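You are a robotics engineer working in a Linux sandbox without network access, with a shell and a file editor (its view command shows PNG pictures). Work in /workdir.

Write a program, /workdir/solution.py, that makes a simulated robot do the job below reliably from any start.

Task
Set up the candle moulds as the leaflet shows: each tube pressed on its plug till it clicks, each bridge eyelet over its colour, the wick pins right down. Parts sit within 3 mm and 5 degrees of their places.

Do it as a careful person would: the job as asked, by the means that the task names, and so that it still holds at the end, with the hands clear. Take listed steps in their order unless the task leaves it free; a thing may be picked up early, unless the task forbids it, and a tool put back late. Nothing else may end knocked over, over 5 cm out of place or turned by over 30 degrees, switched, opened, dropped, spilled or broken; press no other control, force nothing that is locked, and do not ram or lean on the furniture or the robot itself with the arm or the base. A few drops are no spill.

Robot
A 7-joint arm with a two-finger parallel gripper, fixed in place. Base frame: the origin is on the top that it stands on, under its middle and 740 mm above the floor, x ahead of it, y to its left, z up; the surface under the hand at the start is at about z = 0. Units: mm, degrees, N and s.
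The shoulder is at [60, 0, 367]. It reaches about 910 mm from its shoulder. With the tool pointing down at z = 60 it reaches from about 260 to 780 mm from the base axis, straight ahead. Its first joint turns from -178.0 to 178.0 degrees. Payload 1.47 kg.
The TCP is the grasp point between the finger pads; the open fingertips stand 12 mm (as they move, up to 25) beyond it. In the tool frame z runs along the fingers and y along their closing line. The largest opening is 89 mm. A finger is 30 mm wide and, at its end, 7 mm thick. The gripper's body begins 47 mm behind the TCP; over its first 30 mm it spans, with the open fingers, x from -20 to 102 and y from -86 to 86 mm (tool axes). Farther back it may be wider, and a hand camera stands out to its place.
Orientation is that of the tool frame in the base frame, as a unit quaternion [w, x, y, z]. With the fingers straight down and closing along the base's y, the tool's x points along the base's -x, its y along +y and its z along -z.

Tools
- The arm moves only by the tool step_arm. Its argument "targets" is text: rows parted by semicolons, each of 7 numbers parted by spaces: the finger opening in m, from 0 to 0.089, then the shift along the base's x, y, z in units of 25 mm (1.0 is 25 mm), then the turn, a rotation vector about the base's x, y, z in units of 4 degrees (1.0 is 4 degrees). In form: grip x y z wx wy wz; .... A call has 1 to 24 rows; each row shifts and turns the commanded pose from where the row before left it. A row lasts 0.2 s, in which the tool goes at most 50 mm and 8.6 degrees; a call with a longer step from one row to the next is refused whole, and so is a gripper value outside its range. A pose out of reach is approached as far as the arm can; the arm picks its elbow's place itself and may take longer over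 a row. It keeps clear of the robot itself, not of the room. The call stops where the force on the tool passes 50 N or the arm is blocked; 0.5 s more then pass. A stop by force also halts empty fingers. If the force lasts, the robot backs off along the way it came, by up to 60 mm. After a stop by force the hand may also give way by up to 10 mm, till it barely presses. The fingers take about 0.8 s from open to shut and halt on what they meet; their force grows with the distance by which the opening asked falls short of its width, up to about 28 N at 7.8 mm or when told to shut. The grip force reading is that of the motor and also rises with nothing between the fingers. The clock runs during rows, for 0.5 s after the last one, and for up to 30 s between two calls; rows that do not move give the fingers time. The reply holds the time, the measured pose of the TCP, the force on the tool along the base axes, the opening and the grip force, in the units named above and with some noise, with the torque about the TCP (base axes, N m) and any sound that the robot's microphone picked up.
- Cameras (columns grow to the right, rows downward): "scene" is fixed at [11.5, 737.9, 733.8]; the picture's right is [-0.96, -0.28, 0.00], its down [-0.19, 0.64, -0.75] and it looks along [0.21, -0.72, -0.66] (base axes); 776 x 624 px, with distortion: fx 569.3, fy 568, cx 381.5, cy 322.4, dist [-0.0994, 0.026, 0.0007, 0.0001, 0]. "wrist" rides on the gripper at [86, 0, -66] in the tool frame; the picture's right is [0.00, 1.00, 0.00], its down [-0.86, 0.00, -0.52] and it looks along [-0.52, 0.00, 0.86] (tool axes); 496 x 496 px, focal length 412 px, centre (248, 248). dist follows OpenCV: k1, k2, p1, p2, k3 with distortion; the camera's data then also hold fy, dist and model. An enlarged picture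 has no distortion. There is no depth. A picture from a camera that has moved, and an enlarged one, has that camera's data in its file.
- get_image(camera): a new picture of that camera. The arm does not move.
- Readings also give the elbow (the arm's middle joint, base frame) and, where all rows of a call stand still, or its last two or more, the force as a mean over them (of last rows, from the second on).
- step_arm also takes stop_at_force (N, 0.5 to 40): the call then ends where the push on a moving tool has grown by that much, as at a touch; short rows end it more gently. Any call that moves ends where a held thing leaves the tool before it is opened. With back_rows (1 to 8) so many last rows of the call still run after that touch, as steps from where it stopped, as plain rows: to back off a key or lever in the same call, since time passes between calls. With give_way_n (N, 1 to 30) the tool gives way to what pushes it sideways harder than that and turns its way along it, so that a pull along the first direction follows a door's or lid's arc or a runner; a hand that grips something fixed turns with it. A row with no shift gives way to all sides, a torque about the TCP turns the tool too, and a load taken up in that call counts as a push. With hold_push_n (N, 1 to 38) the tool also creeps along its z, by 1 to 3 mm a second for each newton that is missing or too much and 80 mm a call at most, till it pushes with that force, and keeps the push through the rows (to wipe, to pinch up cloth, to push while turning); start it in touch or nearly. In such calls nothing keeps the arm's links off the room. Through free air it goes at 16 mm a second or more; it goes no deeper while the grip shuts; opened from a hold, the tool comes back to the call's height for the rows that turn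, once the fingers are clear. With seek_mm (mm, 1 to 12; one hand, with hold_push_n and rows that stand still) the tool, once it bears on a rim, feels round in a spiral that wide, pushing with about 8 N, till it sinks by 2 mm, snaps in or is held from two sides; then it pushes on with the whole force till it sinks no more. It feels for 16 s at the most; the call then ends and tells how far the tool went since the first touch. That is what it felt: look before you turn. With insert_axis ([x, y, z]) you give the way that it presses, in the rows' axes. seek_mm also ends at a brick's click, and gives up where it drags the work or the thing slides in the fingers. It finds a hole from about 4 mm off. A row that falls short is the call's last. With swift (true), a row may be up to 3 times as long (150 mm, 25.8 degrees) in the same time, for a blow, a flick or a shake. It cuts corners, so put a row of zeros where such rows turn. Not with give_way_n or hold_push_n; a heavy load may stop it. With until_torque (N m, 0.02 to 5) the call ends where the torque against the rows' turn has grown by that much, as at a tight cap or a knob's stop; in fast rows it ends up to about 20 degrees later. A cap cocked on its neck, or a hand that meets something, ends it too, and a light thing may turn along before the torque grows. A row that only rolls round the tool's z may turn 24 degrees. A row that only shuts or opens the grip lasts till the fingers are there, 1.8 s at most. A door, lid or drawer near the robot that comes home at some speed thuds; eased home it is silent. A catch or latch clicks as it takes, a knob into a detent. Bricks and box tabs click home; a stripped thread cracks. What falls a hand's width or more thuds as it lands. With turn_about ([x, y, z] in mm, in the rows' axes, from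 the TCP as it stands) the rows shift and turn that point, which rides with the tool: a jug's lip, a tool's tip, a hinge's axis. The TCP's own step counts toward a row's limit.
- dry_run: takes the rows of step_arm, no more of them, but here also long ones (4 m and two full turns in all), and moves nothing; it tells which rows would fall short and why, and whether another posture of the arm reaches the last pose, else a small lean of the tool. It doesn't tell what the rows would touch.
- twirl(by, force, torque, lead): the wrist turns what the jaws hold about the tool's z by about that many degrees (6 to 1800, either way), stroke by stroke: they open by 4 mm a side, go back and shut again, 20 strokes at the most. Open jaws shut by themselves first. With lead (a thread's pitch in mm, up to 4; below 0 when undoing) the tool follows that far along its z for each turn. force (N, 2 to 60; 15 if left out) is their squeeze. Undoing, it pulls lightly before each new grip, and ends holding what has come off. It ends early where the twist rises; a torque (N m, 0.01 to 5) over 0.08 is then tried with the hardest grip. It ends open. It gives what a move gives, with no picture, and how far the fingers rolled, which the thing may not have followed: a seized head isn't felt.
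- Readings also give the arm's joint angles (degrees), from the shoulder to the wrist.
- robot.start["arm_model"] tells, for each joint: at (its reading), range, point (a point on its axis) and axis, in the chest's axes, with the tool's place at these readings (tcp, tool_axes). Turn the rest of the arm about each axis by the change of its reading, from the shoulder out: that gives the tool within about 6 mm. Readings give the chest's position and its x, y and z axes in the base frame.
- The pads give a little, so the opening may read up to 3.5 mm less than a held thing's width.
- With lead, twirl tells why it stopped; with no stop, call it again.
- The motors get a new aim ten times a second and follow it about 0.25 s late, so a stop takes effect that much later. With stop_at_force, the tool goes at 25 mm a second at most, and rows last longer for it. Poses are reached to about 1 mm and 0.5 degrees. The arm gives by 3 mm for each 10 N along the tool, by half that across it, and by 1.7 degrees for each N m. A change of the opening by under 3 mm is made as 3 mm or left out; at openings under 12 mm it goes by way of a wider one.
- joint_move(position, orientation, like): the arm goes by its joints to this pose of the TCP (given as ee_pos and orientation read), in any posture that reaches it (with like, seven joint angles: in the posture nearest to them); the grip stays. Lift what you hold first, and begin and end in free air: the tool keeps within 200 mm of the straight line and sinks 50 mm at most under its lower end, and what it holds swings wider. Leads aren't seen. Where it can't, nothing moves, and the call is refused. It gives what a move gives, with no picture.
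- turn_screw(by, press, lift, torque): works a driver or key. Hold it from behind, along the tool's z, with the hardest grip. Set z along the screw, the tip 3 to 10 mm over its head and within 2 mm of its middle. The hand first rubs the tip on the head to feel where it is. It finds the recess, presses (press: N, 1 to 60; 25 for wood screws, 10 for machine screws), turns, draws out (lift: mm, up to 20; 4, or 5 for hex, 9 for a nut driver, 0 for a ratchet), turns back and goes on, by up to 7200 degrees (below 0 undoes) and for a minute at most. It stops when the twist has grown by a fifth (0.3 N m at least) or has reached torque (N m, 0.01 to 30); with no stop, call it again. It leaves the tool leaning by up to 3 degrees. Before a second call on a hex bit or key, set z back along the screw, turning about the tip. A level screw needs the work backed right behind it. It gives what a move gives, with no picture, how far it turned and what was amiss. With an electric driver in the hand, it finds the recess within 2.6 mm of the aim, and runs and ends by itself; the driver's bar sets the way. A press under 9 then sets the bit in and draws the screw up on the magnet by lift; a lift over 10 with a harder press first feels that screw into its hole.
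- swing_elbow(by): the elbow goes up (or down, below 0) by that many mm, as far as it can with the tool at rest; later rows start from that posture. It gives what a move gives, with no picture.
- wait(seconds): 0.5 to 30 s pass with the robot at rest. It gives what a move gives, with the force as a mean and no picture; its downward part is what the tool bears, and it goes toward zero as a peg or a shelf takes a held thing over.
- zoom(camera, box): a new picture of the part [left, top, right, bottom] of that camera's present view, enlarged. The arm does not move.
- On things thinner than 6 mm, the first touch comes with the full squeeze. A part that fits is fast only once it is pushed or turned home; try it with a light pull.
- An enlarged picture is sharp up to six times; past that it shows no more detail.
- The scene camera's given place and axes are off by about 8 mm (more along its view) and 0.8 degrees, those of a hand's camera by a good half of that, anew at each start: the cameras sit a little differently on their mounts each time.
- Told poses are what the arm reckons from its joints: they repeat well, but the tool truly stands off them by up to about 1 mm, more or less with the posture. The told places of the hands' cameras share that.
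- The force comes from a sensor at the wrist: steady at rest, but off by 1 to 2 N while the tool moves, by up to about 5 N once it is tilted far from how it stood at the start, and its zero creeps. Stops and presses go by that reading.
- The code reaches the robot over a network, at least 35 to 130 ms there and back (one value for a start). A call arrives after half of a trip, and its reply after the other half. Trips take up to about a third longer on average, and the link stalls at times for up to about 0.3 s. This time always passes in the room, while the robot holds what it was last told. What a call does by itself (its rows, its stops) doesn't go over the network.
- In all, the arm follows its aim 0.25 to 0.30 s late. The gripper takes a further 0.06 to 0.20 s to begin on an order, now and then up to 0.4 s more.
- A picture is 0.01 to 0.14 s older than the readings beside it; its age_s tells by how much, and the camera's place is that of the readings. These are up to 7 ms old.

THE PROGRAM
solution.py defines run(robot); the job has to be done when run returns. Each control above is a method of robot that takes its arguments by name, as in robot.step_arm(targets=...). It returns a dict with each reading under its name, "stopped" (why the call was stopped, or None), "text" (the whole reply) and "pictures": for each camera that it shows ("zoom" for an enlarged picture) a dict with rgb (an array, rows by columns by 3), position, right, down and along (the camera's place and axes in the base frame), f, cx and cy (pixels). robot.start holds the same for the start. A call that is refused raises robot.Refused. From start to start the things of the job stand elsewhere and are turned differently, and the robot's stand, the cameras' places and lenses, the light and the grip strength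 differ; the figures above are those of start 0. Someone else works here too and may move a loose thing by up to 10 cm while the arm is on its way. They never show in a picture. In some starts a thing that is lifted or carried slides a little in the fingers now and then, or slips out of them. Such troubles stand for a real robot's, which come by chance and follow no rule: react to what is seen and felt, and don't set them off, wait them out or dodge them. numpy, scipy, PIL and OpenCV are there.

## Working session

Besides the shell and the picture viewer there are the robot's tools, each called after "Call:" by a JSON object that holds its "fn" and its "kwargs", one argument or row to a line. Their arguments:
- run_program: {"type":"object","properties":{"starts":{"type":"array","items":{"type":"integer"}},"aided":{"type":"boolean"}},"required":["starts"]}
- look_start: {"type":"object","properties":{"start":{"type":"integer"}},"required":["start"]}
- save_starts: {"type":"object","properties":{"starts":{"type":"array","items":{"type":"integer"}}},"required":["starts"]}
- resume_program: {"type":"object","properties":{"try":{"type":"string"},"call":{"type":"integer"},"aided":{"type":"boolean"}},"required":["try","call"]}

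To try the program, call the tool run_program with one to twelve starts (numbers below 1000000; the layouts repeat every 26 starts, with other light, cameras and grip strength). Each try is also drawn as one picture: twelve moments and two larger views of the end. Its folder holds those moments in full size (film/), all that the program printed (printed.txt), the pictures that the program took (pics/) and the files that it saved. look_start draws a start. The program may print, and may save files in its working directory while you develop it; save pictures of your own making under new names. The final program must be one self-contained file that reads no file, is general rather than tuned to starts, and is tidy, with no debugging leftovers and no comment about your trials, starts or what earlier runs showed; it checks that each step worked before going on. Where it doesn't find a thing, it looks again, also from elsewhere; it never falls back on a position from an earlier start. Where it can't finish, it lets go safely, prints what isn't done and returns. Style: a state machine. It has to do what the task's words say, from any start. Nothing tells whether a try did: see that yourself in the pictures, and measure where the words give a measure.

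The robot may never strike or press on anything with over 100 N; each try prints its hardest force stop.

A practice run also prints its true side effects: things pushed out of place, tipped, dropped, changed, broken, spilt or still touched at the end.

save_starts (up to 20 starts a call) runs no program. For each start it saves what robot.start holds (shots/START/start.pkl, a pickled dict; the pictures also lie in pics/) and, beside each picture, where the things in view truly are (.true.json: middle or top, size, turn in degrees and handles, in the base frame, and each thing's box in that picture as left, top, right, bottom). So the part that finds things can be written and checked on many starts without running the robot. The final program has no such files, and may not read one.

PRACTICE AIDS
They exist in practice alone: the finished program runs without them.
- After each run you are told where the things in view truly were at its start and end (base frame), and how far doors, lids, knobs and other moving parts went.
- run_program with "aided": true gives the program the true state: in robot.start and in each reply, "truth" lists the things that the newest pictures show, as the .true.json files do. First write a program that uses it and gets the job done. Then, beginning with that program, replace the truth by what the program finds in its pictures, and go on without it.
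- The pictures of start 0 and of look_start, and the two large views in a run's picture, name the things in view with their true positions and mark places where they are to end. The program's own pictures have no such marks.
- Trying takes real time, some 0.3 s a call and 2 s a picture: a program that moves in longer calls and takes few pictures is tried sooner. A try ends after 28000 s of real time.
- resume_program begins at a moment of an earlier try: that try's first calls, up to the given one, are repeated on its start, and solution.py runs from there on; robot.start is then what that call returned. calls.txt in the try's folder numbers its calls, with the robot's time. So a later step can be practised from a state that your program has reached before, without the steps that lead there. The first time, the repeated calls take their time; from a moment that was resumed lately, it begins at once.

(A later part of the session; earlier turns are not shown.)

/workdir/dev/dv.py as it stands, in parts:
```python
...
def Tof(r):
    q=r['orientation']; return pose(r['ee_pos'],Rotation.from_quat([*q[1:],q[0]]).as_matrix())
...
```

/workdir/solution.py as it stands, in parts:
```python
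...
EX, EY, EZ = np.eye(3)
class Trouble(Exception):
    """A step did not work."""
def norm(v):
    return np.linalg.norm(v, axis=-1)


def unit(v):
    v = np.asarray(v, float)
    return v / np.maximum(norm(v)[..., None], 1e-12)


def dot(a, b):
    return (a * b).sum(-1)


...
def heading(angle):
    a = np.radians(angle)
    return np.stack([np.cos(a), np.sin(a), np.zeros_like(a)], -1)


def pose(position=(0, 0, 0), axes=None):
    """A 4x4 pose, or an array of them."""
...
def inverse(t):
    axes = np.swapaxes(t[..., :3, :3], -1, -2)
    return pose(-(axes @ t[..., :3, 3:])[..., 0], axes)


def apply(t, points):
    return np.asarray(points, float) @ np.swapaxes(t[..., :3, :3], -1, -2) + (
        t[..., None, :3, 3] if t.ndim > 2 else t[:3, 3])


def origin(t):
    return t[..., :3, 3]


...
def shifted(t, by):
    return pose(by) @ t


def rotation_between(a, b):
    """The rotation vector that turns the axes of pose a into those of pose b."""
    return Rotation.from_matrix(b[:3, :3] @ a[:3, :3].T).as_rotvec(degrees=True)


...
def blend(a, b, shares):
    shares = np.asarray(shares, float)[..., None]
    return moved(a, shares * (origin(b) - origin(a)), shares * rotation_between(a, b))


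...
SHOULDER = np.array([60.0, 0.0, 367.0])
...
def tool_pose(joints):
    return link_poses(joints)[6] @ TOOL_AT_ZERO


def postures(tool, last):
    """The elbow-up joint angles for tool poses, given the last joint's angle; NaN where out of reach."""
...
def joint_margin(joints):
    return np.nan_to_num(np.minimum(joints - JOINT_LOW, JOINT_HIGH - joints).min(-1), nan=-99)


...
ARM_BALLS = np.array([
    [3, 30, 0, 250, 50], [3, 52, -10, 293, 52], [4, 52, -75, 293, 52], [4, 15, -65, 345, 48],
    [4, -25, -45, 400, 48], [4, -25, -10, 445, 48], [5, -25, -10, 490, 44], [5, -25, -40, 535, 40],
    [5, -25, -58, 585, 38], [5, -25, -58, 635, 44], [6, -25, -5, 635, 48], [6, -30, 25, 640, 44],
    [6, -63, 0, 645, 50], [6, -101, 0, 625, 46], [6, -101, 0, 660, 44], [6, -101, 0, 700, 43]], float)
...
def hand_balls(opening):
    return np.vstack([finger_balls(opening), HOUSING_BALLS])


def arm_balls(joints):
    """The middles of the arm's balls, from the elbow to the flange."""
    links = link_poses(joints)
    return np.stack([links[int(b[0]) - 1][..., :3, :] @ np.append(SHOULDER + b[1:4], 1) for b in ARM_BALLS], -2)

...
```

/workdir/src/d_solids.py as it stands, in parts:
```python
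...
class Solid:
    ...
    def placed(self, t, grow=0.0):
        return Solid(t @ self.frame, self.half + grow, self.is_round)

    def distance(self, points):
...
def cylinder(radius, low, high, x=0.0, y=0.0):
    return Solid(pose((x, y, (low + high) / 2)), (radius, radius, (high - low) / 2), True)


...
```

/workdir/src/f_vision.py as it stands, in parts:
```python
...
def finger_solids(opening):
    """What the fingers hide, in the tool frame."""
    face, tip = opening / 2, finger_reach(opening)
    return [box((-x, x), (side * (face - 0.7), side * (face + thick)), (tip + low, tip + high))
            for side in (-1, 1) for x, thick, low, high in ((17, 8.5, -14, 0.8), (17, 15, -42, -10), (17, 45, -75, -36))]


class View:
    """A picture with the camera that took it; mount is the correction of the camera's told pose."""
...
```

```bash
cd /workdir && cat > src/g_space.py <<'E'


# ---------------------------------------------------------------- free space

TABLE = box((-1500, 1500), (-1500, 1500), (-100, 0))
ROBOT_BASE = [box((-135, 135), (-130, 215), (68, 100)), cylinder(125, 0, 68), cylinder(35, 100, 1200, -100, 170),
              cylinder(65, 100, 115, SHOULDER[0]), cylinder(52, 100, 430, SHOULDER[0])]
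LAST_JOINT_TRIALS = np.arange(-160, 161, 8.0)
FAR = 60.0


def gaps(points, radii, solids):
    """The least distance of each set of balls from each solid, up to FAR."""
    out = np.full(points.shape[:-2] + (len(solids),), FAR)
    if out.size:
        middle = points.reshape(-1, points.shape[-2], 3).mean(0)
        scatter = norm(points - middle).reshape(-1, len(radii)).max(0) + radii
        for i, solid in enumerate(solids):
            near = solid.distance(middle) < scatter + FAR
            if near.any():
                out[..., i] = np.minimum((solid.distance(points[..., near, :]) - radii[near]).min(-1), FAR)
    return out


def crowding(gap):
    """A cost that grows as things come near, and is infinite where they would touch."""
    return np.where(gap.min(-1) > 0.8, (np.maximum(0, 1 - gap / 12) ** 3).sum(-1) * 20, np.inf)


def awkwardness(joints):
    cost = ((joints[..., 2] / 40) ** 2 + (joints[..., 4] / 100) ** 2 + (joints[..., 6] / 170) ** 2
            + np.maximum(0, 1 - joint_margin(joints) / 25) ** 2 * 8 + np.maximum(0, 1 - joints[..., 3] / 50) ** 2 * 8
            + np.maximum(0, 1 - np.abs(joints[..., 5]) / 15) * 0.5)
    usable = (joint_margin(joints) > 2) & (np.abs(joints[..., 0]) < 135) & (np.abs(joints[..., 2]) < 75)
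    return np.where(usable, cost, np.inf)


def best_postures(tools):
    """The least awkward joint angles for tool poses, and their cost."""
    joints = postures(tools[..., None, :, :], LAST_JOINT_TRIALS)
    costs = awkwardness(joints)
    best = costs.argmin(-1)[..., None]
    return np.take_along_axis(joints, best[..., None], -2)[..., 0, :], costs.min(-1)


class Space:
    """The obstacles, as met by the arm with a given finger opening and the points of a load in the tool frame."""

    def __init__(self, solids, opening, load=()):
        self.solids = [TABLE] + ROBOT_BASE + list(solids)
        self.balls = np.vstack([hand_balls(opening)] + [np.append(point, 1.0) for point in load])

    def hand_gaps(self, tools):
        return gaps(apply(tools, self.balls[:, :3]), self.balls[:, 3], self.solids)

    def arm_gaps(self, joints):
        return gaps(arm_balls(joints), ARM_BALLS[:, 4] + 5, self.solids)

    def gaps(self, joints):
        return np.minimum(self.hand_gaps(tool_pose(joints)), self.arm_gaps(joints))

    def rate(self, tools):
        """Postures for tool poses, with a cost for awkward ones and for an arm that comes near things."""
        joints, costs = best_postures(tools)
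        usable = np.isfinite(costs)
        costs[usable] += crowding(self.arm_gaps(joints[usable]))
        return joints, costs

    def route(self, start, goal):
        """Postures to pass through from start to goal, as low as things allow."""
        needed = np.minimum(20.0, self.gaps(np.array([start, goal])).min(0) - 1.5)

        def is_free(a, b):
            shares = np.linspace(0, 1, int(np.abs(b - a).max() / 2) + 3)[:, None]
            return (self.gaps(a + shares * (b - a)) >= needed).all()

        def ways_out(joints):
            tool, ways = tool_pose(joints), [(0, joints)]
            offset = (origin(tool) - SHOULDER) * [1, 1, 0]
            for rise, pull in itertools.product((40, 90, 160, 250, 350), (0, 0.3, 0.7)):
                shift = rise * EZ + pull * (370 * unit(offset) - offset)
                options = postures(shifted(tool, shift), joints[6] + np.arange(-40, 41, 5))
                change = np.where(np.isfinite(awkwardness(options)), norm(options - joints), np.inf)
                if change.min() < 150:
                    ways.append((norm(shift) + 0.5 * rise, options[change.argmin()]))
            return ways

        if is_free(start, goal):
            return [goal]
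        outs, ins = ([way for way in ways_out(end) if is_free(end, way[1])] for end in (start, goal))
        for (_, a), (_, b) in sorted(itertools.product(outs, ins), key=lambda pair: pair[0][0] + pair[1][0]):
            if is_free(a, b):
                return [q for q in (a, b) if q is not start and q is not goal] + [goal]
        raise Trouble("there is no free way for the arm")
E
cat > src/h_arm.py <<'E'


# ---------------------------------------------------------------- the arm

WIDE_OPEN = 89.0
WRIST_CAMERA = {"f": 412.0, "middle": 248.0, "size": 496}


class Arm:
    """Moves the robot and keeps its last readings."""

    def __init__(self, robot):
        self.robot = robot
        self.mount = np.eye(4)
        self.sounds = ""
        self.read(robot.start)
        self.aim, self.grip = self.tool, min(self.opening, WIDE_OPEN)

    def read(self, reply):
        w, x, y, z = reply["orientation"]
        self.tool = pose(reply["ee_pos"], Rotation.from_quat([x, y, z, w]).as_matrix())
        self.joints = np.array(reply["joint angles"], float)
        self.opening, self.squeeze = reply["opening"], reply["grasp_force"]
        self.force = np.array(reply.get("mean force", reply["wrist_force"]), float)
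        self.sounds += str(reply.get("heard", ""))
        self.stopped = reply.get("stopped")

    def call(self, name, **arguments):
        try:
            return getattr(self.robot, name)(**arguments)
        except self.robot.Refused as refusal:
            raise Trouble(f"{name} was refused: {refusal}") from refusal

    def rows(self, target, step, still):
        shift, rotation = origin(target) - origin(self.aim), rotation_between(self.aim, target)
        count = int(np.ceil(max(norm(shift) / step, norm(rotation) / 6) - 1e-3))
        steps = [np.append(shift / 25, rotation / 4) / max(count, 1)] * count + [np.zeros(6)] * still
        return [" ".join(f"{value:.5f}" for value in (self.grip / 1000, *row)) for row in steps or [np.zeros(6)]]

    def line(self, target, step=20.0, still=1, **options):
        """Moves the tool straight to a pose; tells whether it got there without a stop."""
        rows, start = self.rows(target, step, still), self.aim
        for first in range(0, len(rows), 24):
            self.read(self.call("step_arm", targets=";".join(rows[first:first + 24]), **options))
            if self.stopped:
                way = origin(target) - origin(start)
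                share = dot(origin(self.tool) - origin(start), way) / max(dot(way, way), 1e-9)
                self.aim = blend(start, target, share) if "row's line" in self.stopped else self.tool
                return False
        self.aim = target
        return True

    def shift(self, by, **options):
        return self.line(shifted(self.aim, by), **options)

    def set_grip(self, opening):
        self.grip = float(np.clip(opening, 0, WIDE_OPEN))
        self.line(self.aim, still=3)

    def travel(self, route):
        """Goes through a list of postures, in legs that are short enough to stay near the straight line."""
        for goal in route:
            start = self.joints
            legs = int(np.abs((goal - start) / [50, 45, 60, 60, 80, 70, 200]).max()) + 1
            for leg in range(1, legs + 1):
                joints = start + (goal - start) * leg / legs
                target = tool_pose(joints)
                x, y, z, w = Rotation.from_matrix(target[:3, :3]).as_quat()
                self.read(self.call("joint_move", position=origin(target).tolist(), like=joints.tolist(),
                                    orientation=[float(w), float(x), float(y), float(z)]))
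                self.aim = self.tool if self.stopped else target
                if self.stopped:
                    raise Trouble(f"the arm stopped on its way: {self.stopped}")

    def view(self, reply, name):
        screens = [solid.placed(self.tool) for solid in finger_solids(self.opening)]
        return View(reply["pictures"][name], self.mount, screens + ROBOT_BASE)

    def look(self):
        return self.view(self.call("get_image", camera="wrist"), "wrist")

    def look_at(self, points, margin):
        """An enlarged picture of some points and a margin round them; None where they are out of view."""
        f, middle, size = WRIST_CAMERA.values()
        local = apply(inverse(self.tool @ CAMERA_IN_TOOL @ self.mount), np.reshape(points, (-1, 3)))
        if local[:, 2].min() < 30:
            return None
        pixels, border = middle + f * local[:, :2] / local[:, 2:], f * margin / local[:, 2:]
        low, high = (pixels - border).min(0).clip(0, size), (pixels + border).max(0).clip(0, size)
        if (high - low).min() < 8:
            return None
        side = int(np.clip((high - low).max(), size / 6, size))
        if side > 0.9 * size:
            return self.look()
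        left, top = (int(value) for value in np.clip((low + high - side) / 2, 0, size - side))
        return self.view(self.call("zoom", camera="wrist", box=[left, top, left + side, top + side]), "zoom")
E
cat > dev/build.py <<'E'
import glob,sys
src=''.join(open(n).read() for n in sorted(glob.glob('/workdir/src/*.py')))
for extra in sys.argv[1:]: src+='\n\n'+open(extra).read()
compile(src,'solution.py','exec')
open('/workdir/solution.py','w').write(src); print(len(src.splitlines()),'lines')
E
cat > dev/rec.py <<'E'
import pickle as _pickle
class Recorder:
    """dev only: logs every call"""
    def __init__(s, robot):
        s._r=robot; s.start=robot.start; s.Refused=robot.Refused; s.log=[('start',{},robot.start)]
    def __getattr__(s,name):
        def f(**kw):
            try: r=getattr(s._r,name)(**kw)
            except s.Refused as e:
                s.log.append((name,kw,{'refused':str(e)})); raise
            s.log.append((name,kw,r)); return r
        return f
    def save(s): _pickle.dump(s.log,open('log.pkl','wb'))
E
cat > tmp/survey.py <<'E'
def run(robot):
    robot=Recorder(robot)
    try:
        arm=Arm(robot)
        T=shifted(arm.tool,(0,0,450-arm.tool[2,3]))
        arm.travel([postures(T,arm.joints[6])])
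        sp=Space([box((-1500,1500),(-1500,1500),(0,300))],89)
        az=[-80,-40,0,40,80]
        if arm.joints[0]>0: az=az[::-1]
        for a in az:
            h=heading(a)
            C=pose(SHOULDER*[1,1,0]+400*h+620*EZ,np.stack([np.cross(-h,-EZ),-h,-EZ],-1))
            q,c=best_postures(C@inverse(CAMERA_IN_TOOL))
            arm.travel(sp.route(arm.joints,q))
            arm.look()
            print(a,q.round(),arm.joints)
    finally: robot.save()
E
python dev/build.py dev/rec.py tmp/survey.py && python - <<'E'
exec(open('/workdir/dev/dv.py').read())
for s in range(26):
    st=pickle.load(open(f'shots/{s}/start.pkl','rb')); T=Tof(st); q0=np.array(st['joint angles'])
    q=postures(shifted(T,(0,0,450-T[2,3])),q0[6])
    sp=Space([box((-1500,1500),(-1500,1500),(0,300))],89)
    a=80 if q0[0]>0 else -80
    h=heading(a); C=pose(SHOULDER*[1,1,0]+400*h+620*EZ,np.stack([np.cross(-h,-EZ),-h,-EZ],-1))
    g,c=best_postures(C@inverse(CAMERA_IN_TOOL))
    t=time.time(); r=sp.route(q,g)
    print(s,q0,q.round(),g.round(),len(r),round(time.time()-t,2))
E
```

```text
846 lines
0 [  54.6  -10.5    5.7  132.9    1.2   57.6 -120.5] [  56.  -14.    4.  112.    1.   83. -121.] [ 80. -46.   0. 135.   0.  60.   0.] 1 0.0
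1 [ -5.6   4.  -17.2 119.    1.5  57.2 156.4] [-111.   -1.   88.   97.    1.   83.  156.] [-80. -46.  -0. 135.  -0.  60.   0.] 1 0.0
2 [  32.7    4.7    7.9  115.6   -0.8   59.7 -139.1] [  23.    2.   18.   95.   -1.   84. -139.] [ 80. -46.   0. 135.   0.  60.   0.] 1 0.0
3 [-29.6  -3.    3.7 123.    0.3  60.  154. ] [-28.  -6.   2. 103.   0.  83. 154.] [-80. -46.  -0. 135.  -0.  60.   0.] 1 0.0
4 [-50.9 -12.2  24.8 130.5   5.8  60.8 150.5] [-49. -15.  21. 111.   5.  83. 150.] [-80. -46.  -0. 135.  -0.  60.   0.] 1 0.0
5 [-67.5 -17.3   5.8 139.8   2.   57.5 116.9] [-67. -21.   5. 117.   2.  83. 117.] [-80. -46.  -0. 135.  -0.  60.   0.] 1 0.0
6 [  77.6  -51.1  -58.5  127.2  -41.6   86.8 -145.2] [  83.  -50.  -53.  114.  -38.  100. -145.] [ 80. -46.   0. 135.   0.  60.   0.] 1 0.0
7 [  40.7    3.6    7.   109.8   -0.5   66.8 -132.2] [  38.    3.   10.   93.   -0.   84. -132.] [ 80. -46.   0. 135.   0.  60.   0.] 1 0.0
8 [-45.1 -19.5  22.7 133.4   8.2  64.9 152.9] [-46. -21.  21. 116.   7.  84. 153.] [-80. -46.  -0. 135.  -0.  60.   0.] 1 0.0
9 [  74.3  -27.9  -44.2  128.1  -19.9   73.7 -140.5] [  77.  -28.  -42.  115.  -19.   87. -140.] [ 80. -46.   0. 135.   0.  60.   0.] 1 0.0
10 [  89.5  -36.   -67.5  119.4  -33.7   78.4 -145.7] [  93.  -36.  -63.  106.  -32.   92. -146.] [ 80. -46.   0. 135.   0.  60.   0.] 1 0.0
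11 [-47.7   2.2   0.1 124.7   0.   53.1 132.5] [-49.  -3.   1. 101.   0.  83. 132.] [-80. -46.  -0. 135.  -0.  60.   0.] 1 0.0
12 [-34.   -6.7   1.7 119.1   0.2  67.6 147.7] [-33.  -7.   1. 105.   0.  83. 148.] [-80. -46.  -0. 135.  -0.  60.   0.] 1 0.0
13 [-87.   -2.1   1.  115.9   0.   66.2  94. ] [-86.  -3.  -0. 100.  -0.  83.  94.] [-80. -46.  -0. 135.  -0.  60.   0.] 1 0.0
14 [  80.3  -36.   -72.6  133.4  -38.4   64.6 -149.8] [  83.  -40.  -58.  110.  -33.   94. -150.] [ 80. -46.   0. 135.   0.  60.   0.] 1 0.0
15 [-64.6  -1.2   0.4 123.8   0.1  57.4 115.7] [-65.  -5.   1. 102.   0.  83. 116.] [-80. -46.  -0. 135.  -0.  60.   0.] 1 0.0
16 [  89.   -33.1  -69.4  132.   -34.1   65.2 -140.9] [  91.  -37.  -57.  110.  -30.   92. -141.] [ 80. -46.   0. 135.   0.  60.   0.] 1 0.0
17 [ 77.2  -1.5   5.9 118.    0.2  63.5 -96.9] [ 82.  -3.   1. 100.   0.  83. -97.] [ 80. -46.   0. 135.   0.  60.   0.] 1 0.0
18 [-96.7 -52.7  69.5 128.   49.   81.1 131.5] [-104.  -53.   58.  108.   44.  103.  132.] [-80. -46.  -0. 135.  -0.  60.   0.] 1 0.0
19 [-67.3 -27.7   4.4 143.1   2.4  64.5 115.5] [-68. -29.   4. 124.   2.  85. 115.] [-80. -46.  -0. 135.  -0.  60.   0.] 1 0.0
20 [-45.9 -27.    5.1 142.1   2.6  64.9 137.6] [-46. -28.   4. 123.   2.  85. 138.] [-80. -46.  -0. 135.  -0.  60.   0.] 2 0.03
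21 [  39.7  -12.7    0.8  137.6    0.2   55.1 -139.6] [  40.  -17.    0.  114.    0.   83. -140.] [ 80. -46.   0. 135.   0.  60.   0.] 1 0.0
22 [-54.5 -32.8  22.1 149.7  13.4  61.9 138. ] [-57. -35.  19. 126.  10.  88. 138.] [-80. -46.  -0. 135.  -0.  60.   0.] 1 0.0
23 [  86.   -47.2  -59.6  131.8  -40.1   79.9 -134.8] [  91.  -47.  -52.  114.  -36.   97. -135.] [ 80. -46.   0. 135.   0.  60.   0.] 1 0.0
24 [-52.4   4.   -2.6 122.4   0.2  53.6 125. ] [-59.  -1.   4.  98.   0.  83. 125.] [-80. -46.  -0. 135.  -0.  60.   0.] 1 0.0
25 [  60.9  -27.5  -35.3  147.5  -18.6   57.  -140.9] [  63.  -32.  -28.  122.  -15.   87. -141.] [ 80. -46.   0. 135.   0.  60.   0.] 1 0.0
```

```bash
cd /workdir && python - <<'E'
import re
s=open('src/g_space.py').read()
a=s.index('def awkwardness'); b=s.index('class Space')
s=s[:a]+'''def awkwardness(joints):
    cost = ((joints[..., 2] / 40) ** 2 + (joints[..., 4] / 100) ** 2 + (joints[..., 6] / 170) ** 2
            + np.maximum(0, 1 - joint_margin(joints) / 25) ** 2 * 8 + np.maximum(0, 1 - joints[..., 3] / 50) ** 2 * 8
            + np.maximum(0, 1 - np.abs(joints[..., 5]) / 15) * 0.5)
    return np.where((joint_margin(joints) > 2) & (np.abs(joints[..., 0]) < 140), cost, np.inf)


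def best_postures(tools):
    """The least awkward joint angles for tool poses, and their cost."""
    last = np.zeros(tools.shape[:-2] + (1,))
    for trials in (np.arange(-160, 161, 10.0), np.arange(-5, 5.1)):
        joints = postures(tools[..., None, :, :], last + trials)
        costs = awkwardness(joints)
        best = np.take_along_axis(joints, costs.argmin(-1)[..., None, None], -2)[..., 0, :]
        last = best[..., 6:]
    return best, costs.min(-1)


'''+s[b:]
s=s.replace("LAST_JOINT_TRIALS = np.arange(-160, 161, 8.0)\n","")
open('src/g_space.py','w').write(s)
s=open('tmp/survey.py').read()
s=s.replace("""        T=shifted(arm.tool,(0,0,450-arm.tool[2,3]))
        arm.travel([postures(T,arm.joints[6])])
""","""        arm.shift((0,0,420-arm.tool[2,3]),step=40)
""").replace("            print(a,q.round(),arm.joints)\n","")
open('tmp/survey.py','w').write(s)
E
python dev/build.py dev/rec.py tmp/survey.py
```

```text
845 lines
```

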